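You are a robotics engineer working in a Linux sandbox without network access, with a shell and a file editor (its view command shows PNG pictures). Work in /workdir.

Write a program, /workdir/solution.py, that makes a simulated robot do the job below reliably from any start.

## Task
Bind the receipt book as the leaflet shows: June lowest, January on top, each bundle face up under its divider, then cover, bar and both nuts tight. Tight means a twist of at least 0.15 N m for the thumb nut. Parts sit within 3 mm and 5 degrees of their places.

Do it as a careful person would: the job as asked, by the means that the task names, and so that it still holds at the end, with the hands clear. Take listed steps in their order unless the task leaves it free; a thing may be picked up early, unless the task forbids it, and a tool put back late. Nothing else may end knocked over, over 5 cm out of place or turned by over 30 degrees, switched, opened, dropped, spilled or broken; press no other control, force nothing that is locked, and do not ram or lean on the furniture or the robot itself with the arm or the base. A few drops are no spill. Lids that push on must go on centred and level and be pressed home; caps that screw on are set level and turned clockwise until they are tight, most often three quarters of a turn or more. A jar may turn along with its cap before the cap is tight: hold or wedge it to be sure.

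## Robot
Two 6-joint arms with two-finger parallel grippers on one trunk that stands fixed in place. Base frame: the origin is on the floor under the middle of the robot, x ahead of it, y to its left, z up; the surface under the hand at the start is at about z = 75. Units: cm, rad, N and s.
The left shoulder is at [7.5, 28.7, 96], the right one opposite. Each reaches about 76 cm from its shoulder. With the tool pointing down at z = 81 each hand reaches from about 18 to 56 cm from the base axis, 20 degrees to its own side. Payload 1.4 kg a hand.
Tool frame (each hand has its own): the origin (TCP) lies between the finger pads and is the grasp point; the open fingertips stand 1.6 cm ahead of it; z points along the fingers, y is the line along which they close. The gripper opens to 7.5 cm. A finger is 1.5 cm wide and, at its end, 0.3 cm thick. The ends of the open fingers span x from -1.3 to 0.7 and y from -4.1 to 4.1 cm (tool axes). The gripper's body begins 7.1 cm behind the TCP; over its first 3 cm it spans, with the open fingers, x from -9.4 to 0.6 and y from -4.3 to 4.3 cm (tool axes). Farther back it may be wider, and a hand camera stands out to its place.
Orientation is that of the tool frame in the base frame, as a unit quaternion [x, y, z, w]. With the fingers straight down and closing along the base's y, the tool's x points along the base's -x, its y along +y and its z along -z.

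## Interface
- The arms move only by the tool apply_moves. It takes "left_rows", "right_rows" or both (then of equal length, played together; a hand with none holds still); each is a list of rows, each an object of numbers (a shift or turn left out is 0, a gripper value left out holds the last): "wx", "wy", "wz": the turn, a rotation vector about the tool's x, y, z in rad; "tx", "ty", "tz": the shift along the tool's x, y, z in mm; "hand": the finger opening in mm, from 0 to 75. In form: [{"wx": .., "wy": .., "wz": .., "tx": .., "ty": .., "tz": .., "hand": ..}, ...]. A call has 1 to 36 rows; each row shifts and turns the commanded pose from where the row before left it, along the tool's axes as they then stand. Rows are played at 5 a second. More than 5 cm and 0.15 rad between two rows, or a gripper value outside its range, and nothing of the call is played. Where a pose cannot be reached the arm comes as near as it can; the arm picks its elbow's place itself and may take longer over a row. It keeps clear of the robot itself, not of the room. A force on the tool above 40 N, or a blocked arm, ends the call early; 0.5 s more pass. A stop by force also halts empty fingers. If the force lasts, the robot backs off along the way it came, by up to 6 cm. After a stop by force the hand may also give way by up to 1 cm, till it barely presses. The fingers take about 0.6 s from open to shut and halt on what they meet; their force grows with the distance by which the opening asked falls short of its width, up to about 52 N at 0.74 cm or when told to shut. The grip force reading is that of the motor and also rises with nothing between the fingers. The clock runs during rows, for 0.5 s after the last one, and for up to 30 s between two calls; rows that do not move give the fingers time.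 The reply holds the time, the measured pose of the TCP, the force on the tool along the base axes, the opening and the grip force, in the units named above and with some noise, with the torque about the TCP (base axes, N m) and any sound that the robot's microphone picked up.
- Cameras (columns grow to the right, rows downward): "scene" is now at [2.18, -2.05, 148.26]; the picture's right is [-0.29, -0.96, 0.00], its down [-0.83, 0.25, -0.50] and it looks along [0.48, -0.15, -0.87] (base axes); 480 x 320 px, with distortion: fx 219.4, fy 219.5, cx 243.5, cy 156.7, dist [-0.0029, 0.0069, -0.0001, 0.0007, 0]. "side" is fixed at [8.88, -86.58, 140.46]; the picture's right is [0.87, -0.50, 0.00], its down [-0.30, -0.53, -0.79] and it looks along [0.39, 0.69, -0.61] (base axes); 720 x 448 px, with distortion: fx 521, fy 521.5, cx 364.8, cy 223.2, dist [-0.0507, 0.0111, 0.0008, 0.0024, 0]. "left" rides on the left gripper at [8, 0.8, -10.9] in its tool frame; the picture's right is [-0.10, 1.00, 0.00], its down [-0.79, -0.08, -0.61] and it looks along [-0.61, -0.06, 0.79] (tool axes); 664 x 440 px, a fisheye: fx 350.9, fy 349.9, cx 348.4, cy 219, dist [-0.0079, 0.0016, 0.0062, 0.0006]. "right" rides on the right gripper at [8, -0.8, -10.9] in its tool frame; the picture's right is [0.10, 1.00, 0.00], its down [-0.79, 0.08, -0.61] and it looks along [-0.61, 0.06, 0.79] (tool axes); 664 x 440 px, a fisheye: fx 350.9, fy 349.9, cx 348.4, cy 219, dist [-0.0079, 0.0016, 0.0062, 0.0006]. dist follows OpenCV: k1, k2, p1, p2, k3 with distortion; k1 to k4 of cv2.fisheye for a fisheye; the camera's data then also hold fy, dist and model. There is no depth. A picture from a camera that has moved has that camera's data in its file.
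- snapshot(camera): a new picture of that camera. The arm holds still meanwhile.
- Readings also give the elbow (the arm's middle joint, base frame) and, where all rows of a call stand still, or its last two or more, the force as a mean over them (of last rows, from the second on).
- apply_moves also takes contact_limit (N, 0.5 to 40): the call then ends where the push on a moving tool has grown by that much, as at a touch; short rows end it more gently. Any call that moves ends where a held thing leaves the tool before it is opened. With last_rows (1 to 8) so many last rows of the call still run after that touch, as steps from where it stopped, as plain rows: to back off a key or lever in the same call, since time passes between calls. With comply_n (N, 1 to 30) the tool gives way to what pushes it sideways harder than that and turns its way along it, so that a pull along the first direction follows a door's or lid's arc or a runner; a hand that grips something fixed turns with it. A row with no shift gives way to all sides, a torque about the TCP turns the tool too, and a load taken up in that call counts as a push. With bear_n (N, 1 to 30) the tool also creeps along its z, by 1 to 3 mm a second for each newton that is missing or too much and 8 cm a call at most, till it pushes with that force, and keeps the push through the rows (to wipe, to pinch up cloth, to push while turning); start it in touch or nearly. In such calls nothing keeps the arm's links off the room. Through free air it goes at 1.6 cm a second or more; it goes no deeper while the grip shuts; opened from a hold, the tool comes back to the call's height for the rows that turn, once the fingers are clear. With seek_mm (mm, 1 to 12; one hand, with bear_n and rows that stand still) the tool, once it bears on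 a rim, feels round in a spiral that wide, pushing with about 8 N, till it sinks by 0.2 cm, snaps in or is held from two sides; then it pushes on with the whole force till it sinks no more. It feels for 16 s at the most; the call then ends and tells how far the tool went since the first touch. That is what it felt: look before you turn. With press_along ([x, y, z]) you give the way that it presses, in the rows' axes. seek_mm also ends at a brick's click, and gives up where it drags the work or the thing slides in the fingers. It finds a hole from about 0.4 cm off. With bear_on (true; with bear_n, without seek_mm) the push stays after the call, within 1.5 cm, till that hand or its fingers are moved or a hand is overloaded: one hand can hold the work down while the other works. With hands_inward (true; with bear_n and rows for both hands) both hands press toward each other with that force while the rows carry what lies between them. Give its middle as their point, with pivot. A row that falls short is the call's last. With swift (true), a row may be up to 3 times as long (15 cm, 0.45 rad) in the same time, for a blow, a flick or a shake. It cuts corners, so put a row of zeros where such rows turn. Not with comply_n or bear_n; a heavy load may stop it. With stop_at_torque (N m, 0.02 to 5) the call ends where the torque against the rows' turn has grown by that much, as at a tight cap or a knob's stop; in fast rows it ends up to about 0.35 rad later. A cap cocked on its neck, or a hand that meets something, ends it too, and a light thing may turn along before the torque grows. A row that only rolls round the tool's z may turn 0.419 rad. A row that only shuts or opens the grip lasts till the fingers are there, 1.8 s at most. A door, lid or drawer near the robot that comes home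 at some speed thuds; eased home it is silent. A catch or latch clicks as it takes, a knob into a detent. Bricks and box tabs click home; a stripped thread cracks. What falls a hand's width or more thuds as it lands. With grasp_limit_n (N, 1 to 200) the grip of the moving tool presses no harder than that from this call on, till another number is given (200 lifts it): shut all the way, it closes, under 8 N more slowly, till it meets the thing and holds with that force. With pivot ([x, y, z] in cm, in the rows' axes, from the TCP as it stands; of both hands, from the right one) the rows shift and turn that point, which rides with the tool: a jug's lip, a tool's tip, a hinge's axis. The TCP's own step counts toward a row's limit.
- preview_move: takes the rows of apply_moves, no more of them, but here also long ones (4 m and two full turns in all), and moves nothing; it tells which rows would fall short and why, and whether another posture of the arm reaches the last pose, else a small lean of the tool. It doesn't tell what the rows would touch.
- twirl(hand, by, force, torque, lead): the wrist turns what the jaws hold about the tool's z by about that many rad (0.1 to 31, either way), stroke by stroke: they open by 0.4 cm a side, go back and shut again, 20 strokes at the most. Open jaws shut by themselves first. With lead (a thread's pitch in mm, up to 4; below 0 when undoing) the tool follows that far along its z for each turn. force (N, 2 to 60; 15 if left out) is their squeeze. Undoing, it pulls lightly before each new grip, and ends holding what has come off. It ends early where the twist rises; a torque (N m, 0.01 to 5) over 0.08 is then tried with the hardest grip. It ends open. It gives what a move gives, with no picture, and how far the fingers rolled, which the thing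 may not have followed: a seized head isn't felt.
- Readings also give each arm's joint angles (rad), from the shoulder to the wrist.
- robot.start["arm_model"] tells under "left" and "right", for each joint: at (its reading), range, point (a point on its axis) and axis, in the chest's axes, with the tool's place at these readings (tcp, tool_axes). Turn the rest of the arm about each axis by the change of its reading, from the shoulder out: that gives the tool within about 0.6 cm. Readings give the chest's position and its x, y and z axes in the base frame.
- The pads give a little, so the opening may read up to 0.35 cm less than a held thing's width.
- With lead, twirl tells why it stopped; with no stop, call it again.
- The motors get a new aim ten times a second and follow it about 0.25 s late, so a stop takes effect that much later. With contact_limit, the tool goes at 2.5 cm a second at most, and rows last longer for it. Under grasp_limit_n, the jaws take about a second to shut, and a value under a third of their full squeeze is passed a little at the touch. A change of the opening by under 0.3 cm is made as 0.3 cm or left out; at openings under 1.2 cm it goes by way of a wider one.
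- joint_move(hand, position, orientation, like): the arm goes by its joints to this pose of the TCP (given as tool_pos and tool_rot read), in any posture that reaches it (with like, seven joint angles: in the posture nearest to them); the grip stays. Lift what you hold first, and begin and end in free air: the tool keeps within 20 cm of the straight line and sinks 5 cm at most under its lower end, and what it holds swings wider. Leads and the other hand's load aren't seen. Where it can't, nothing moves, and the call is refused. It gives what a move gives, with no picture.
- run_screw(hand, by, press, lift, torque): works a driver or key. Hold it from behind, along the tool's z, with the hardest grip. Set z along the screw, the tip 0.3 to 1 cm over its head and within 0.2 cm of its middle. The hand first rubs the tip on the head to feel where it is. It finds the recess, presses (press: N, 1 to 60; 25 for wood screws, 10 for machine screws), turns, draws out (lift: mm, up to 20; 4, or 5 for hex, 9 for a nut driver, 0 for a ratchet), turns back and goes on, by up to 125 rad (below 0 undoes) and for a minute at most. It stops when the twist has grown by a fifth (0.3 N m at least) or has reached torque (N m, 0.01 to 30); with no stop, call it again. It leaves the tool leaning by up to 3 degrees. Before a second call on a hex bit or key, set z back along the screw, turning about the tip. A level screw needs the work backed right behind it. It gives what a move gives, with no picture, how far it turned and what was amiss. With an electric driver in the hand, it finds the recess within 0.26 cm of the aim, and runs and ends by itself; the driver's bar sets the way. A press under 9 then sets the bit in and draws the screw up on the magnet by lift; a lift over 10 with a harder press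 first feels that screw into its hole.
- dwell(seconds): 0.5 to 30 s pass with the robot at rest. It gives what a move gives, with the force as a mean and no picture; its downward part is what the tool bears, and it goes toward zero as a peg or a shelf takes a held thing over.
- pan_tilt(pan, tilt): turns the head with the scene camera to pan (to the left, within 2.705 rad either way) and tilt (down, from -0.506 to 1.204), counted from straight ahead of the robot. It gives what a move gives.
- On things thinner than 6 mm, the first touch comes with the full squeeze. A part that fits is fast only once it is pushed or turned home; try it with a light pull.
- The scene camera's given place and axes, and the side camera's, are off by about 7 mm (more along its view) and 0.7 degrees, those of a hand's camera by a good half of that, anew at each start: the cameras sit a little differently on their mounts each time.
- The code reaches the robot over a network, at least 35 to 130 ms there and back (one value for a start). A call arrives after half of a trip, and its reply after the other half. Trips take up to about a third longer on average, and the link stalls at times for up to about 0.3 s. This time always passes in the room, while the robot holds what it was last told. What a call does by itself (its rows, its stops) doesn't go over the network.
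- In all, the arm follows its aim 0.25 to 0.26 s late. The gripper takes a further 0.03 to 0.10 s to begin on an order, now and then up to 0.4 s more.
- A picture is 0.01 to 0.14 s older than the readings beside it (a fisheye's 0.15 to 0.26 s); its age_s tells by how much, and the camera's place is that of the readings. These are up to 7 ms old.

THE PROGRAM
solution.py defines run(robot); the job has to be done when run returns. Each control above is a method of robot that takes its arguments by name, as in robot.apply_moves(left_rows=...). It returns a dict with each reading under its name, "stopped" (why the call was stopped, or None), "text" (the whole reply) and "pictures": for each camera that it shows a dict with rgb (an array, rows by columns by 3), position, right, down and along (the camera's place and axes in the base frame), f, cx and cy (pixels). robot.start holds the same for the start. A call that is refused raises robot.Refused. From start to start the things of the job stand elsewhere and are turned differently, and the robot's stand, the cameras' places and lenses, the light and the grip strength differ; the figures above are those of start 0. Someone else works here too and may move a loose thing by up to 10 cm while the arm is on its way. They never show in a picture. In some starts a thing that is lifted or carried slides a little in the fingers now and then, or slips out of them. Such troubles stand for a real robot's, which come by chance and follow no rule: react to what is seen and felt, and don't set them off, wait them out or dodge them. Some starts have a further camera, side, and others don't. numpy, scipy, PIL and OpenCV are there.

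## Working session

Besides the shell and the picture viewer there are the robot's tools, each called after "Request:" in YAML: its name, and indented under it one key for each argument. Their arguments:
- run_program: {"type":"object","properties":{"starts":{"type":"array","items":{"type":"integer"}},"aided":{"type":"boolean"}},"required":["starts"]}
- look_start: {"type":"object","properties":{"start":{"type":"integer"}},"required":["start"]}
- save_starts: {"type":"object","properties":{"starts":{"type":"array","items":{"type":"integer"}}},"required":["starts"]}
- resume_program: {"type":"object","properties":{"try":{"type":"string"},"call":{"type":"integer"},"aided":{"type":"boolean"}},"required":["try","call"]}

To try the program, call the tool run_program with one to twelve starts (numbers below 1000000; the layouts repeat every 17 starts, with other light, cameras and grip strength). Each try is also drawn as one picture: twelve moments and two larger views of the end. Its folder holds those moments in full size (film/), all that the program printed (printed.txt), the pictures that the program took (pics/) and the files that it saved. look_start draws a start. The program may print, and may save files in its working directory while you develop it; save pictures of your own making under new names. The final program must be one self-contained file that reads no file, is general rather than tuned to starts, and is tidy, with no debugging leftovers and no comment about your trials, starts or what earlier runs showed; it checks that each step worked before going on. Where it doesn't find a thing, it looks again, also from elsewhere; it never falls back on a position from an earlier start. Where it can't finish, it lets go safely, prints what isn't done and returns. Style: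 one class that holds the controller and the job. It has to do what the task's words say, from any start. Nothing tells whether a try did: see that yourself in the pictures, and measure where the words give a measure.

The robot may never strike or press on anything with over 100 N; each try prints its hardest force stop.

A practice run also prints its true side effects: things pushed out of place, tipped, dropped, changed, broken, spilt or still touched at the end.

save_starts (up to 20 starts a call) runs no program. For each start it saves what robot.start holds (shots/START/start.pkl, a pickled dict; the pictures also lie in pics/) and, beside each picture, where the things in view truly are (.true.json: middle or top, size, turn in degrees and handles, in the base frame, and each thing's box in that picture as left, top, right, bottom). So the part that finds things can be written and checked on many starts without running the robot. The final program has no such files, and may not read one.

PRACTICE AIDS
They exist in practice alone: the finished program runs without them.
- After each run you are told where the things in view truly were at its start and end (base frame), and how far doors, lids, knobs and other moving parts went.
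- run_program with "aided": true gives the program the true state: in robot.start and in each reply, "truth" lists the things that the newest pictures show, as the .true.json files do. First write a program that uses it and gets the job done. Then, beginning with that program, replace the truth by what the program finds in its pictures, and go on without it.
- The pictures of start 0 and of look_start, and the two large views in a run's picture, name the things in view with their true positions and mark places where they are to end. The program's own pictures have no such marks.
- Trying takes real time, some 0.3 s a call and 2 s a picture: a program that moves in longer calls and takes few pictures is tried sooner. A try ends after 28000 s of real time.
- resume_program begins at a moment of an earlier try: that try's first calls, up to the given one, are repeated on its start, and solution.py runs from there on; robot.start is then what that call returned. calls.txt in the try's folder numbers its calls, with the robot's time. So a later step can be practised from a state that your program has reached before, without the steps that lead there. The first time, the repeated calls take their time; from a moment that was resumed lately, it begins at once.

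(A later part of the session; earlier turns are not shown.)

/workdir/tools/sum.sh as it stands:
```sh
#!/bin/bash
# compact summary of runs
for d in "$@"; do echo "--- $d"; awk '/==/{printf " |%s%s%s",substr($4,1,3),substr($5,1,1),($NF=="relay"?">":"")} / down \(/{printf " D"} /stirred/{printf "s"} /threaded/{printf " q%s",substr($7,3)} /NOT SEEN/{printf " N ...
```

Request:
run_program:
  starts: [34,35,47,48,41,42,50,39,46,43,49,38]
  aided: true

```text
start 34: the program ran to its end; ended at 1282 s after 883 calls; force stops 0; side effects: none; picture: runs/018_start34/film.png
truly, at the start (base frame, cm): posted back board middle [50.5, -12.0, 79.7], turned -90.0 degrees; purple receipt bundle middle [39.2, 9.9, 77.1], turned -93.0 degrees; purple divider middle [54.6, -33.3, 76.8], turned -90.0 degrees; blue receipt bundle middle [55.1, 0.7, 77.1], turned -93.0 degrees; blue divider middle [38.2, -24.9, 76.8], turned -90.0 degrees; green receipt bundle middle [39.6, 18.3, 77.1], turned -93.0 degrees; green divider middle [54.6, -41.7, 76.8], turned -90.0 degrees; yellow receipt bundle middle [56.0, 17.4, 77.1], turned -93.0 degrees; yellow divider middle [38.2, -41.7, 76.8], turned -90.0 degrees; orange receipt bundle middle [38.8, 1.5, 77.1], turned -93.0 degrees; orange divider middle [54.6, -24.9, 76.8], turned -90.0 degrees; pink receipt bundle middle [55.5, 9.1, 77.1], turned -93.0 degrees; pink divider middle [38.2, -33.3, 76.8], turned -90.0 degrees; book cover middle [55.2, -50.1, 76.9], turned -90.0 degrees; press bar middle [38.8, -50.1, 76.9], turned -90.0 degrees; thumb nut middle [43.2, 26.5, 76.6], turned -93.0 degrees
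truly, at the end (base frame, cm): posted back board middle [50.6, -11.6, 79.7], turned -91.0 degrees; purple receipt bundle middle [51.2, -11.6, 76.2], turned -91.0 degrees; purple divider middle [50.5, -11.6, 76.8], turned -90.0 degrees; blue receipt bundle middle [51.1, -11.6, 77.3], turned -90.0 degrees; blue divider middle [50.5, -11.7, 77.8], turned -90.0 degrees; green receipt bundle middle [51.1, -11.5, 78.4], turned -91.0 degrees; green divider middle [50.5, -11.5, 78.9], turned -91.0 degrees; yellow receipt bundle middle [51.0, -11.6, 79.4], turned -91.0 degrees; yellow divider middle [50.5, -11.7, 80.0], turned -90.0 degrees; orange receipt bundle middle [51.1, -11.6, 80.5], turned -90.0 degrees; orange divider middle [50.4, -11.6, 81.1], turned -90.0 degrees; pink receipt bundle middle [51.0, -11.5, 81.6], turned -91.0 degrees; pink divider middle [50.5, -11.6, 82.2], turned -90.0 degrees; book cover middle [51.1, -11.6, 82.4], turned -90.0 degrees; press bar middle [51.1, -9.8, 82.8], turned -90.0 degrees; thumb nut middle [55.1, -9.9, 83.8], turned -149.0 degrees
Stopped: the fallen near nut is out of reach. Not done: near nut.

start 35: the program ran to its end; ended at 1547 s after 999 calls; force stops 0; side effects: none; picture: runs/018_start35/film.png
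truly, at the start (base frame, cm): posted back board middle [50.5, -17.0, 79.7], turned -90.0 degrees; purple receipt bundle middle [37.7, 3.6, 77.1], turned -91.0 degrees; purple divider middle [54.6, -38.3, 76.8], turned -90.0 degrees; blue receipt bundle middle [53.9, -5.1, 77.1], turned -91.0 degrees; blue divider middle [38.2, -29.9, 76.8], turned -90.0 degrees; green receipt bundle middle [37.8, 12.0, 77.1], turned -91.0 degrees; green divider middle [54.6, -46.7, 76.8], turned -90.0 degrees; yellow receipt bundle middle [54.2, 11.7, 77.1], turned -91.0 degrees; yellow divider middle [38.2, -46.7, 76.8], turned -90.0 degrees; orange receipt bundle middle [37.5, -4.8, 77.1], turned -91.0 degrees; orange divider middle [54.6, -29.9, 76.8], turned -90.0 degrees; pink receipt bundle middle [54.1, 3.3, 77.1], turned -91.0 degrees; pink divider middle [38.2, -38.3, 76.8], turned -90.0 degrees; book cover middle [55.2, -55.1, 76.9], turned -90.0 degrees; press bar middle [38.8, -55.1, 76.9], turned -90.0 degrees; thumb nut middle [41.2, 20.3, 76.6], turned -91.0 degrees
truly, at the end (base frame, cm): posted back board middle [50.2, -17.1, 79.7], turned -93.0 degrees; purple receipt bundle middle [50.6, -17.1, 76.2], turned -93.0 degrees; purple divider middle [50.1, -17.1, 76.8], turned -93.0 degrees; blue receipt bundle middle [50.7, -17.1, 77.3], turned -93.0 degrees; blue divider middle [50.0, -17.1, 77.8], turned -93.0 degrees; green receipt bundle middle [50.7, -17.1, 78.3], turned -93.0 degrees; green divider middle [50.1, -17.2, 78.9], turned -93.0 degrees; yellow receipt bundle middle [50.7, -17.1, 79.4], turned -93.0 degrees; yellow divider middle [50.1, -17.1, 79.9], turned -93.0 degrees; orange receipt bundle middle [50.7, -17.1, 80.4], turned -93.0 degrees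; orange divider middle [50.0, -17.1, 81.0], turned -93.0 degrees; pink receipt bundle middle [50.7, -17.1, 81.5], turned -93.0 degrees; pink divider middle [50.1, -17.1, 82.1], turned -93.0 degrees; book cover middle [50.6, -17.2, 82.4], turned -93.0 degrees; press bar middle [50.8, -15.3, 82.8], turned -93.0 degrees; thumb nut middle [54.8, -15.5, 83.8], turned -163.0 degrees

start 47: the program ran to its end; ended at 1620 s after 1031 calls; force stops 0; side effects: none; picture: runs/018_start47/film.png
truly, at the start (base frame, cm): posted back board middle [45.5, -2.0, 79.7], turned -90.0 degrees; purple receipt bundle middle [34.9, 19.3, 77.1], turned -91.0 degrees; purple divider middle [49.6, -23.3, 76.8], turned -90.0 degrees; blue receipt bundle middle [51.2, 10.7, 77.1], turned -91.0 degrees; blue divider middle [33.2, -14.9, 76.8], turned -90.0 degrees; green receipt bundle middle [35.0, 27.7, 77.1], turned -91.0 degrees; green divider middle [49.6, -31.7, 76.8], turned -90.0 degrees; yellow receipt bundle middle [51.4, 27.5, 77.1], turned -91.0 degrees; yellow divider middle [33.2, -31.7, 76.8], turned -90.0 degrees; orange receipt bundle middle [34.8, 10.9, 77.1], turned -91.0 degrees; orange divider middle [49.6, -14.9, 76.8], turned -90.0 degrees; pink receipt bundle middle [51.3, 19.1, 77.1], turned -91.0 degrees; pink divider middle [33.2, -23.3, 76.8], turned -90.0 degrees; book cover middle [50.2, -40.1, 76.9], turned -90.0 degrees; press bar middle [33.8, -40.1, 76.9], turned -90.0 degrees; thumb nut middle [57.3, 35.3, 76.6], turned 128.0 degrees
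truly, at the end (base frame, cm): posted back board middle [45.4, -2.1, 79.7], turned -92.0 degrees; purple receipt bundle middle [45.9, -2.0, 76.2], turned -92.0 degrees; purple divider middle [45.4, -2.0, 76.8], turned -91.0 degrees; blue receipt bundle middle [45.8, -2.0, 77.3], turned -91.0 degrees; blue divider middle [45.3, -2.0, 77.8], turned -92.0 degrees; green receipt bundle middle [46.0, -2.1, 78.3], turned -92.0 degrees; green divider middle [45.4, -2.1, 78.9], turned -92.0 degrees; yellow receipt bundle middle [45.9, -2.1, 79.4], turned -92.0 degrees; yellow divider middle [45.2, -2.1, 79.9], turned -92.0 degrees; orange receipt bundle middle [45.9, -2.0, 80.4], turned -92.0 degrees; orange divider middle [45.3, -2.0, 81.0], turned -92.0 degrees; pink receipt bundle middle [45.8, -2.1, 81.5], turned -91.0 degrees; pink divider middle [45.2, -2.1, 82.1], turned -92.0 degrees; book cover middle [45.9, -2.1, 82.4], turned -92.0 degrees; press bar middle [46.0, -0.2, 82.8], turned -92.0 degrees; thumb nut middle [42.0, -0.1, 83.8], turned -23.0 degrees

start 48: the program ran to its end; ended at 1546 s after 931 calls; force stops 0; side effects: none; picture: runs/018_start48/film.png
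truly, at the start (base frame, cm): posted back board middle [45.5, -2.0, 79.7], turned -90.0 degrees; purple receipt bundle middle [32.5, 19.6, 77.1], turned -93.0 degrees; purple divider middle [49.6, -23.3, 76.8], turned -90.0 degrees; blue receipt bundle middle [48.4, 10.3, 77.1], turned -93.0 degrees; blue divider middle [33.2, -14.9, 76.8], turned -90.0 degrees; green receipt bundle middle [32.9, 28.0, 77.1], turned -93.0 degrees; green divider middle [49.6, -31.7, 76.8], turned -90.0 degrees; yellow receipt bundle middle [49.3, 27.1, 77.1], turned -93.0 degrees; yellow divider middle [33.2, -31.7, 76.8], turned -90.0 degrees; orange receipt bundle middle [32.0, 11.2, 77.1], turned -93.0 degrees; orange divider middle [49.6, -14.9, 76.8], turned -90.0 degrees; pink receipt bundle middle [48.8, 18.7, 77.1], turned -93.0 degrees; pink divider middle [33.2, -23.3, 76.8], turned -90.0 degrees; book cover middle [50.2, -40.1, 76.9], turned -90.0 degrees; press bar middle [33.8, -40.1, 76.9], turned -90.0 degrees; thumb nut middle [36.6, 36.2, 76.6], turned -93.0 degrees
truly, at the end (base frame, cm): posted back board middle [45.3, -1.6, 79.7], turned -96.0 degrees; purple receipt bundle middle [45.7, -1.5, 76.2], turned -96.0 degrees; purple divider middle [45.2, -1.6, 76.8], turned -95.0 degrees; blue receipt bundle middle [45.8, -1.7, 77.3], turned -96.0 degrees; blue divider middle [45.2, -1.6, 77.8], turned -96.0 degrees; green receipt bundle middle [45.7, -1.5, 78.3], turned -96.0 degrees; green divider middle [45.2, -1.5, 78.9], turned -96.0 degrees; yellow receipt bundle middle [45.8, -1.7, 79.4], turned -96.0 degrees; yellow divider middle [45.2, -1.5, 79.9], turned -96.0 degrees; orange receipt bundle middle [45.7, -1.7, 80.4], turned -95.0 degrees; orange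 divider middle [45.1, -1.6, 81.0], turned -95.0 degrees; pink receipt bundle middle [45.8, -1.6, 81.5], turned -95.0 degrees; pink divider middle [45.1, -1.5, 82.1], turned -95.0 degrees; book cover middle [45.7, -1.6, 82.4], turned -96.0 degrees; press bar middle [45.9, 0.2, 82.8], turned -95.0 degrees; thumb nut middle [49.9, -0.2, 83.8], turned -112.0 degrees

start 41: the program ran to its end; ended at 1572 s after 937 calls; force stops 0; side effects: none; picture: runs/018_start41/film.png
truly, at the start (base frame, cm): posted back board middle [35.5, -2.0, 79.7], turned -90.0 degrees; purple receipt bundle middle [23.6, 18.7, 77.1], turned -90.0 degrees; purple divider middle [39.6, -23.3, 76.8], turned -90.0 degrees; blue receipt bundle middle [39.9, 10.2, 77.1], turned -90.0 degrees; blue divider middle [23.2, -14.9, 76.8], turned -90.0 degrees; green receipt bundle middle [23.6, 27.1, 77.1], turned -90.0 degrees; green divider middle [39.6, -31.7, 76.8], turned -90.0 degrees; yellow receipt bundle middle [40.0, 27.0, 77.1], turned -90.0 degrees; yellow divider middle [23.2, -31.7, 76.8], turned -90.0 degrees; orange receipt bundle middle [23.5, 10.3, 77.1], turned -90.0 degrees; orange divider middle [39.6, -14.9, 76.8], turned -90.0 degrees; pink receipt bundle middle [40.0, 18.6, 77.1], turned -90.0 degrees; pink divider middle [23.2, -23.3, 76.8], turned -90.0 degrees; book cover middle [40.2, -40.1, 76.9], turned -90.0 degrees; press bar middle [23.8, -40.1, 76.9], turned -90.0 degrees; thumb nut middle [26.9, 35.5, 76.6], turned -90.0 degrees
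truly, at the end (base frame, cm): posted back board middle [35.3, -2.1, 79.7], turned -94.0 degrees; purple receipt bundle middle [35.8, -2.1, 76.2], turned -94.0 degrees; purple divider middle [35.3, -2.1, 76.8], turned -94.0 degrees; blue receipt bundle middle [35.9, -2.1, 77.3], turned -94.0 degrees; blue divider middle [35.2, -2.2, 77.8], turned -94.0 degrees; green receipt bundle middle [35.9, -2.1, 78.3], turned -94.0 degrees; green divider middle [35.2, -2.1, 78.9], turned -94.0 degrees; yellow receipt bundle middle [35.9, -2.2, 79.4], turned -94.0 degrees; yellow divider middle [35.1, -2.2, 79.9], turned -94.0 degrees; orange receipt bundle middle [35.9, -2.2, 80.4], turned -93.0 degrees; orange divider middle [35.3, -2.1, 81.0], turned -93.0 degrees; pink receipt bundle middle [35.9, -2.1, 81.5], turned -93.0 degrees; pink divider middle [35.2, -2.1, 82.1], turned -94.0 degrees; book cover middle [35.8, -2.1, 82.4], turned -94.0 degrees; press bar middle [36.0, -0.3, 82.8], turned -94.0 degrees; thumb nut middle [39.9, -0.6, 83.8], turned -113.0 degrees

start 42: the program ran to its end; ended at 1610 s after 971 calls; force stops 0; side effects: none; picture: runs/018_start42/film.png
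truly, at the start (base frame, cm): posted back board middle [40.5, 3.0, 79.7], turned -90.0 degrees; purple receipt bundle middle [28.2, 25.7, 77.1], turned -95.0 degrees; purple divider middle [44.6, -18.3, 76.8], turned -90.0 degrees; blue receipt bundle middle [43.8, 15.9, 77.1], turned -95.0 degrees; blue divider middle [28.2, -9.9, 76.8], turned -90.0 degrees; green receipt bundle middle [28.9, 34.1, 77.1], turned -95.0 degrees; green divider middle [44.6, -26.7, 76.8], turned -90.0 degrees; yellow receipt bundle middle [45.3, 32.6, 77.1], turned -95.0 degrees; yellow divider middle [28.2, -26.7, 76.8], turned -90.0 degrees; orange receipt bundle middle [27.4, 17.3, 77.1], turned -95.0 degrees; orange divider middle [44.6, -9.9, 76.8], turned -90.0 degrees; pink receipt bundle middle [44.5, 24.3, 77.1], turned -95.0 degrees; pink divider middle [28.2, -18.3, 76.8], turned -90.0 degrees; book cover middle [45.2, -35.1, 76.9], turned -90.0 degrees; press bar middle [28.8, -35.1, 76.9], turned -90.0 degrees; thumb nut middle [32.9, 42.2, 76.6], turned -95.0 degrees
truly, at the end (base frame, cm): posted back board middle [40.6, 3.3, 79.7], turned -92.0 degrees; purple receipt bundle middle [41.1, 3.3, 76.2], turned -92.0 degrees; purple divider middle [40.6, 3.2, 76.8], turned -92.0 degrees; blue receipt bundle middle [41.1, 3.3, 77.3], turned -92.0 degrees; blue divider middle [40.5, 3.3, 77.8], turned -92.0 degrees; green receipt bundle middle [41.0, 3.2, 78.3], turned -92.0 degrees; green divider middle [40.5, 3.3, 78.9], turned -92.0 degrees; yellow receipt bundle middle [41.1, 3.3, 79.4], turned -92.0 degrees; yellow divider middle [40.6, 3.3, 79.9], turned -92.0 degrees; orange receipt bundle middle [41.0, 3.2, 80.4], turned -92.0 degrees; orange divider middle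 [40.5, 3.3, 81.0], turned -92.0 degrees; pink receipt bundle middle [41.2, 3.2, 81.5], turned -92.0 degrees; pink divider middle [40.5, 3.2, 82.1], turned -92.0 degrees; book cover middle [41.2, 3.3, 82.4], turned -92.0 degrees; press bar middle [41.2, 5.1, 82.8], turned -92.0 degrees; thumb nut middle [45.2, 4.9, 83.8], turned -120.0 degrees

start 50: the program ran to its end; ended at 1526 s after 936 calls; force stops 0; side effects: none; picture: runs/018_start50/film.png
truly, at the start (base frame, cm): posted back board middle [45.5, 3.0, 79.7], turned -90.0 degrees; purple receipt bundle middle [33.5, 23.4, 77.1], turned -88.0 degrees; purple divider middle [49.6, -18.3, 76.8], turned -90.0 degrees; blue receipt bundle middle [50.2, 15.6, 77.1], turned -88.0 degrees; blue divider middle [33.2, -9.9, 76.8], turned -90.0 degrees; green receipt bundle middle [33.2, 31.8, 77.1], turned -88.0 degrees; green divider middle [49.6, -26.7, 76.8], turned -90.0 degrees; yellow receipt bundle middle [49.6, 32.4, 77.1], turned -88.0 degrees; yellow divider middle [33.2, -26.7, 76.8], turned -90.0 degrees; orange receipt bundle middle [33.8, 15.0, 77.1], turned -88.0 degrees; orange divider middle [49.6, -9.9, 76.8], turned -90.0 degrees; pink receipt bundle middle [49.9, 24.0, 77.1], turned -88.0 degrees; pink divider middle [33.2, -18.3, 76.8], turned -90.0 degrees; book cover middle [50.2, -35.1, 76.9], turned -90.0 degrees; press bar middle [33.8, -35.1, 76.9], turned -90.0 degrees; thumb nut middle [36.1, 40.3, 76.6], turned -88.0 degrees
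truly, at the end (base frame, cm): posted back board middle [45.4, 3.0, 79.7], turned -92.0 degrees; purple receipt bundle middle [45.9, 3.1, 76.2], turned -92.0 degrees; purple divider middle [45.4, 3.0, 76.8], turned -91.0 degrees; blue receipt bundle middle [45.8, 3.0, 77.3], turned -91.0 degrees; blue divider middle [45.2, 2.9, 77.8], turned -92.0 degrees; green receipt bundle middle [45.8, 3.0, 78.4], turned -92.0 degrees; green divider middle [45.4, 3.0, 78.9], turned -92.0 degrees; yellow receipt bundle middle [46.0, 3.0, 79.4], turned -92.0 degrees; yellow divider middle [45.3, 3.0, 79.9], turned -92.0 degrees; orange receipt bundle middle [46.0, 3.0, 80.4], turned -92.0 degrees; orange divider middle [45.3, 3.0, 81.0], turned -92.0 degrees; pink receipt bundle middle [45.9, 2.9, 81.5], turned -92.0 degrees; pink divider middle [45.3, 3.0, 82.1], turned -92.0 degrees; book cover middle [46.0, 3.0, 82.4], turned -92.0 degrees; press bar middle [45.9, 4.8, 82.8], turned -92.0 degrees; thumb nut middle [50.0, 4.7, 83.8], turned -110.0 degrees

start 39: the program ran to its end; ended at 1617 s after 1024 calls; force stops 0; side effects: none; picture: runs/018_start39/film.png
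truly, at the start (base frame, cm): posted back board middle [45.5, -17.0, 79.7], turned -90.0 degrees; purple receipt bundle middle [33.4, 4.0, 77.1], turned -90.0 degrees; purple divider middle [49.6, -38.3, 76.8], turned -90.0 degrees; blue receipt bundle middle [49.8, -4.4, 77.1], turned -90.0 degrees; blue divider middle [33.2, -29.9, 76.8], turned -90.0 degrees; green receipt bundle middle [33.4, 12.4, 77.1], turned -90.0 degrees; green divider middle [49.6, -46.7, 76.8], turned -90.0 degrees; yellow receipt bundle middle [49.8, 12.4, 77.1], turned -90.0 degrees; yellow divider middle [33.2, -46.7, 76.8], turned -90.0 degrees; orange receipt bundle middle [33.4, -4.4, 77.1], turned -90.0 degrees; orange divider middle [49.6, -29.9, 76.8], turned -90.0 degrees; pink receipt bundle middle [49.8, 4.0, 77.1], turned -90.0 degrees; pink divider middle [33.2, -38.3, 76.8], turned -90.0 degrees; book cover middle [50.2, -55.1, 76.9], turned -90.0 degrees; press bar middle [33.8, -55.1, 76.9], turned -90.0 degrees; thumb nut middle [36.7, 20.8, 76.6], turned -90.0 degrees
truly, at the end (base frame, cm): posted back board middle [45.0, -17.1, 79.7], turned -93.0 degrees; purple receipt bundle middle [45.4, -17.0, 76.2], turned -92.0 degrees; purple divider middle [44.9, -17.1, 76.8], turned -92.0 degrees; blue receipt bundle middle [45.5, -17.1, 77.3], turned -92.0 degrees; blue divider middle [44.8, -17.1, 77.8], turned -92.0 degrees; green receipt bundle middle [45.5, -17.1, 78.3], turned -92.0 degrees; green divider middle [44.8, -17.2, 78.9], turned -92.0 degrees; yellow receipt bundle middle [45.5, -17.2, 79.4], turned -93.0 degrees; yellow divider middle [44.9, -17.1, 79.9], turned -92.0 degrees; orange receipt bundle middle [45.6, -17.1, 80.4], turned -92.0 degrees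; orange divider middle [45.0, -17.2, 81.0], turned -92.0 degrees; pink receipt bundle middle [45.6, -17.1, 81.5], turned -92.0 degrees; pink divider middle [44.8, -17.2, 82.1], turned -92.0 degrees; book cover middle [45.4, -17.1, 82.4], turned -92.0 degrees; press bar middle [45.6, -15.3, 82.8], turned -92.0 degrees; thumb nut middle [41.6, -15.2, 83.8], turned 49.0 degrees

start 46: the program ran to its end; ended at 1684 s after 1023 calls; force stops 0; side effects: none; picture: runs/018_start46/film.png
truly, at the start (base frame, cm): posted back board middle [45.5, -7.0, 79.7], turned -90.0 degrees; purple receipt bundle middle [34.4, 13.9, 77.1], turned -86.0 degrees; purple divider middle [49.6, -28.3, 76.8], turned -90.0 degrees; blue receipt bundle middle [51.4, 6.8, 77.1], turned -86.0 degrees; blue divider middle [33.2, -19.9, 76.8], turned -90.0 degrees; green receipt bundle middle [33.7, 22.3, 77.1], turned -86.0 degrees; green divider middle [49.6, -36.7, 76.8], turned -90.0 degrees; yellow receipt bundle middle [50.1, 23.6, 77.1], turned -86.0 degrees; yellow divider middle [33.2, -36.7, 76.8], turned -90.0 degrees; orange receipt bundle middle [35.0, 5.6, 77.1], turned -86.0 degrees; orange divider middle [49.6, -19.9, 76.8], turned -90.0 degrees; pink receipt bundle middle [50.7, 15.2, 77.1], turned -86.0 degrees; pink divider middle [33.2, -28.3, 76.8], turned -90.0 degrees; book cover middle [50.2, -45.1, 76.9], turned -90.0 degrees; press bar middle [33.8, -45.1, 76.9], turned -90.0 degrees; thumb nut middle [56.4, 31.5, 76.6], turned 101.0 degrees
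truly, at the end (base frame, cm): posted back board middle [45.3, -7.1, 79.7], turned -93.0 degrees; purple receipt bundle middle [45.9, -7.1, 76.2], turned -93.0 degrees; purple divider middle [45.3, -7.2, 76.8], turned -93.0 degrees; blue receipt bundle middle [45.9, -7.2, 77.3], turned -93.0 degrees; blue divider middle [45.3, -7.1, 77.8], turned -93.0 degrees; green receipt bundle middle [45.9, -7.2, 78.3], turned -93.0 degrees; green divider middle [45.3, -7.1, 78.9], turned -93.0 degrees; yellow receipt bundle middle [45.9, -7.2, 79.4], turned -93.0 degrees; yellow divider middle [45.2, -7.1, 79.9], turned -93.0 degrees; orange receipt bundle middle [45.8, -7.2, 80.5], turned -93.0 degrees; orange divider middle [45.2, -7.2, 81.0], turned -93.0 degrees; pink receipt bundle middle [45.9, -7.2, 81.5], turned -93.0 degrees; pink divider middle [45.1, -7.1, 82.1], turned -94.0 degrees; book cover middle [45.8, -7.1, 82.4], turned -93.0 degrees; press bar middle [45.9, -5.3, 82.8], turned -93.0 degrees; thumb nut middle [49.9, -5.6, 83.8], turned 6.0 degrees

start 43: the program ran to its end; ended at 1507 s after 934 calls; force stops 0; side effects: none; picture: runs/018_start43/film.png
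truly, at the start (base frame, cm): posted back board middle [40.5, -2.0, 79.7], turned -90.0 degrees; purple receipt bundle middle [28.4, 18.5, 77.1], turned -91.0 degrees; purple divider middle [44.6, -23.3, 76.8], turned -90.0 degrees; blue receipt bundle middle [44.7, 9.7, 77.1], turned -91.0 degrees; blue divider middle [28.2, -14.9, 76.8], turned -90.0 degrees; green receipt bundle middle [28.6, 26.8, 77.1], turned -91.0 degrees; green divider middle [44.6, -31.7, 76.8], turned -90.0 degrees; yellow receipt bundle middle [45.0, 26.5, 77.1], turned -91.0 degrees; yellow divider middle [28.2, -31.7, 76.8], turned -90.0 degrees; orange receipt bundle middle [28.3, 10.1, 77.1], turned -91.0 degrees; orange divider middle [44.6, -14.9, 76.8], turned -90.0 degrees; pink receipt bundle middle [44.8, 18.1, 77.1], turned -91.0 degrees; pink divider middle [28.2, -23.3, 76.8], turned -90.0 degrees; book cover middle [45.2, -40.1, 76.9], turned -90.0 degrees; press bar middle [28.8, -40.1, 76.9], turned -90.0 degrees; thumb nut middle [32.0, 35.2, 76.6], turned -91.0 degrees
truly, at the end (base frame, cm): posted back board middle [40.2, -2.2, 79.7], turned -94.0 degrees; purple receipt bundle middle [40.8, -2.2, 76.2], turned -94.0 degrees; purple divider middle [40.2, -2.2, 76.8], turned -94.0 degrees; blue receipt bundle middle [40.8, -2.2, 77.3], turned -95.0 degrees; blue divider middle [40.1, -2.3, 77.8], turned -94.0 degrees; green receipt bundle middle [40.8, -2.2, 78.4], turned -94.0 degrees; green divider middle [40.2, -2.2, 78.9], turned -94.0 degrees; yellow receipt bundle middle [40.8, -2.3, 79.4], turned -95.0 degrees; yellow divider middle [40.1, -2.2, 79.9], turned -95.0 degrees; orange receipt bundle middle [40.8, -2.3, 80.4], turned -94.0 degrees; orange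 divider middle [40.0, -2.2, 81.0], turned -94.0 degrees; pink receipt bundle middle [40.7, -2.3, 81.5], turned -94.0 degrees; pink divider middle [40.2, -2.2, 82.1], turned -94.0 degrees; book cover middle [40.7, -2.3, 82.4], turned -94.0 degrees; press bar middle [40.9, -0.4, 82.8], turned -94.0 degrees; thumb nut middle [36.9, -0.2, 83.8], turned 109.0 degrees

start 49: the program ran to its end; ended at 1597 s after 993 calls; force stops 0; side effects: none; picture: runs/018_start49/film.png
truly, at the start (base frame, cm): posted back board middle [40.5, -12.0, 79.7], turned -90.0 degrees; purple receipt bundle middle [28.3, 8.2, 77.1], turned -90.0 degrees; purple divider middle [44.6, -33.3, 76.8], turned -90.0 degrees; blue receipt bundle middle [44.7, -0.3, 77.1], turned -90.0 degrees; blue divider middle [28.2, -24.9, 76.8], turned -90.0 degrees; green receipt bundle middle [28.4, 16.6, 77.1], turned -90.0 degrees; green divider middle [44.6, -41.7, 76.8], turned -90.0 degrees; yellow receipt bundle middle [44.8, 16.5, 77.1], turned -90.0 degrees; yellow divider middle [28.2, -41.7, 76.8], turned -90.0 degrees; orange receipt bundle middle [28.3, -0.2, 77.1], turned -90.0 degrees; orange divider middle [44.6, -24.9, 76.8], turned -90.0 degrees; pink receipt bundle middle [44.7, 8.1, 77.1], turned -90.0 degrees; pink divider middle [28.2, -33.3, 76.8], turned -90.0 degrees; book cover middle [45.2, -50.1, 76.9], turned -90.0 degrees; press bar middle [28.8, -50.1, 76.9], turned -90.0 degrees; thumb nut middle [31.6, 25.0, 76.6], turned -90.0 degrees
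truly, at the end (base frame, cm): posted back board middle [40.2, -12.1, 79.7], turned -94.0 degrees; purple receipt bundle middle [40.6, -12.1, 76.2], turned -93.0 degrees; purple divider middle [40.1, -12.0, 76.8], turned -94.0 degrees; blue receipt bundle middle [40.6, -12.0, 77.3], turned -94.0 degrees; blue divider middle [40.0, -12.1, 77.8], turned -93.0 degrees; green receipt bundle middle [40.8, -12.1, 78.3], turned -93.0 degrees; green divider middle [40.1, -12.1, 78.9], turned -93.0 degrees; yellow receipt bundle middle [40.6, -12.2, 79.4], turned -93.0 degrees; yellow divider middle [40.0, -12.1, 79.9], turned -93.0 degrees; orange receipt bundle middle [40.7, -12.1, 80.4], turned -93.0 degrees; orange divider middle [40.1, -12.1, 81.0], turned -93.0 degrees; pink receipt bundle middle [40.7, -12.1, 81.5], turned -93.0 degrees; pink divider middle [40.2, -12.1, 82.1], turned -93.0 degrees; book cover middle [40.6, -12.1, 82.4], turned -93.0 degrees; press bar middle [40.8, -10.3, 82.8], turned -93.0 degrees; thumb nut middle [44.8, -10.6, 83.8], turned 128.0 degrees

start 38: the program ran to its end; ended at 1535 s after 967 calls; force stops 0; side effects: none; picture: runs/018_start38/film.png
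truly, at the start (base frame, cm): posted back board middle [40.5, -7.0, 79.7], turned -90.0 degrees; purple receipt bundle middle [29.6, 13.6, 77.1], turned -89.0 degrees; purple divider middle [44.6, -28.3, 76.8], turned -90.0 degrees; blue receipt bundle middle [46.2, 5.5, 77.1], turned -89.0 degrees; blue divider middle [28.2, -19.9, 76.8], turned -90.0 degrees; green receipt bundle middle [29.5, 22.0, 77.1], turned -89.0 degrees; green divider middle [44.6, -36.7, 76.8], turned -90.0 degrees; yellow receipt bundle middle [45.9, 22.3, 77.1], turned -89.0 degrees; yellow divider middle [28.2, -36.7, 76.8], turned -90.0 degrees; orange receipt bundle middle [29.8, 5.2, 77.1], turned -89.0 degrees; orange divider middle [44.6, -19.9, 76.8], turned -90.0 degrees; pink receipt bundle middle [46.0, 13.9, 77.1], turned -89.0 degrees; pink divider middle [28.2, -28.3, 76.8], turned -90.0 degrees; book cover middle [45.2, -45.1, 76.9], turned -90.0 degrees; press bar middle [28.8, -45.1, 76.9], turned -90.0 degrees; thumb nut middle [32.5, 30.5, 76.6], turned -89.0 degrees
truly, at the end (base frame, cm): posted back board middle [40.3, -7.0, 79.7], turned -92.0 degrees; purple receipt bundle middle [40.7, -7.0, 76.2], turned -92.0 degrees; purple divider middle [40.2, -7.1, 76.8], turned -92.0 degrees; blue receipt bundle middle [40.8, -6.9, 77.3], turned -92.0 degrees; blue divider middle [40.1, -7.0, 77.8], turned -92.0 degrees; green receipt bundle middle [40.8, -7.0, 78.3], turned -92.0 degrees; green divider middle [40.3, -7.0, 78.9], turned -92.0 degrees; yellow receipt bundle middle [40.8, -7.0, 79.4], turned -92.0 degrees; yellow divider middle [40.2, -7.0, 79.9], turned -92.0 degrees; orange receipt bundle middle [40.8, -7.0, 80.5], turned -92.0 degrees; orange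 divider middle [40.3, -7.0, 81.0], turned -92.0 degrees; pink receipt bundle middle [40.9, -7.1, 81.6], turned -92.0 degrees; pink divider middle [40.1, -7.0, 82.1], turned -92.0 degrees; book cover middle [40.8, -7.0, 82.4], turned -92.0 degrees; press bar middle [40.9, -5.1, 82.8], turned -92.0 degrees; thumb nut middle [36.9, -5.1, 83.8], turned -118.0 degrees
```

```bash
cd /workdir/runs; ../tools/sum.sh 018_* | sed -E 's/ q[0-9]+//g; s/\|[A-Za-z]{4} D \|/.|/g; s/\|[A-Za-z]{4} D \./../g' | cut -c1-700
```

```text
--- 018_start34
 |Junb <[71 SLIP> se .|Jund D |Mayb> .|Mayd D |Aprb> |Aprb Dss D .|Marb> |Marb Dss D ...|Janb> .|Jand D se |covr D se |barr D se |farn> .|turfttttttttttttttttt!tt!tt!tt!t!t se END1282]
--- 018_start35
 .....|Aprd D |Marb> .|Mard D |Febb Dss D .|Janb> .|Jand D |covr D se |barr D se |farn> |farn Dss D |turftttttttttttttttttt!t!t se |nean> .|turnttttttttttttttttttt!t!t |turf!t END1548]
--- 018_start38
 ...|Mayd D |Aprb> .....|Febd D |Janb <[467 SLIP> se .|Jand D se |covr <[560 SLIP> se |covr D se |barr D se .|turftttttttttttttttttt!t!t se .|turntttttttttttttttttt!t!t |turf!t END1535]
--- 018_start39
 .....|Aprd D |Marb> .....|Jand D se |covr D se |barr D se |farn> <[599 SLIP> se |farn> |farn> |farn> .|turftttttttttttttttttt!t!t se |nean> .|turntttttttttttttttttt!tt!t!t |turf!t END1617]
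--- 018_start41
 ...........|Jand D |covr D se |barr D se .|turftttttttttttttttt!tt!tt!tt!tt!t!t se .|turntttttttttttttttttt!tt!t!t |turf!t END1572]
--- 018_start42
 .....|Aprd Ds ...|Febd Ds .|Jand D se |covr D se |barr> |barr Ds se |farn Dss D |turftttttttttttttttttt!t!t se .|turnttttttttttttttttttt!t!t |turf!t END1610]
--- 018_start43
 ...|Mayd D |Aprb Dss D .....|Janb D |Jand D se |covr D se |barr D se .|turftttttttttttttttttt!t!t se .|turnttttttttttttttttttt!t!t |turf!t END1507]
--- 018_start46
 .|Jund D |Mayb> .|Mayd Ds |Aprb> .|Aprd D |Marb> ...|Febd D |Janb> .|Jand D se |covr D se |barr D se |farn> <[649 SLIP> se |farn> .|turftttttttttttttttttt!t!t se .|turntttttttttttttttttt!tt!tt!t!t |turf!t END1684]
--- 018_start47
 |Junb Ds .........|Janb D |Jand Dss Dss D |covr D se |barr <[605 SLIP> se |barr D se |farn Dss D |turftttttttttttttttttt!t!t se |nean Dss D |turntttttttttttttttttt!tt!t!t |turf!t END1620]
--- 018_start48
 ...........|Jand D se |covr D se |barr D se .|turfttt!tt!ttt!ttttttttttt!ttt!t!t se .|turnttttttttttttttttttt!t!t |turf!t END1546]
--- 018_start49
 .|Jund D |Mayb Dss D .|Aprb Dss D .|Marb> .|Mard D |Febb Dss D .|Janb D |Jand D se |covr D se |barr |barr D se |farn> |farn Dss D |turfttttttttttttttttt!tt!t!t se .|turntttttttttttttttttt!tt!t!t |turf!t END1597]
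--- 018_start50
 ...|Mayd D |Aprb Dss .....|Janb D |Jand <[486 SLIP> se .|covr D se |barr D se |farn Dss D |turftttttttttttttttttt!t!t se .|turntttttttttttttttttt!tt!t!t |turf!t END1526]
```

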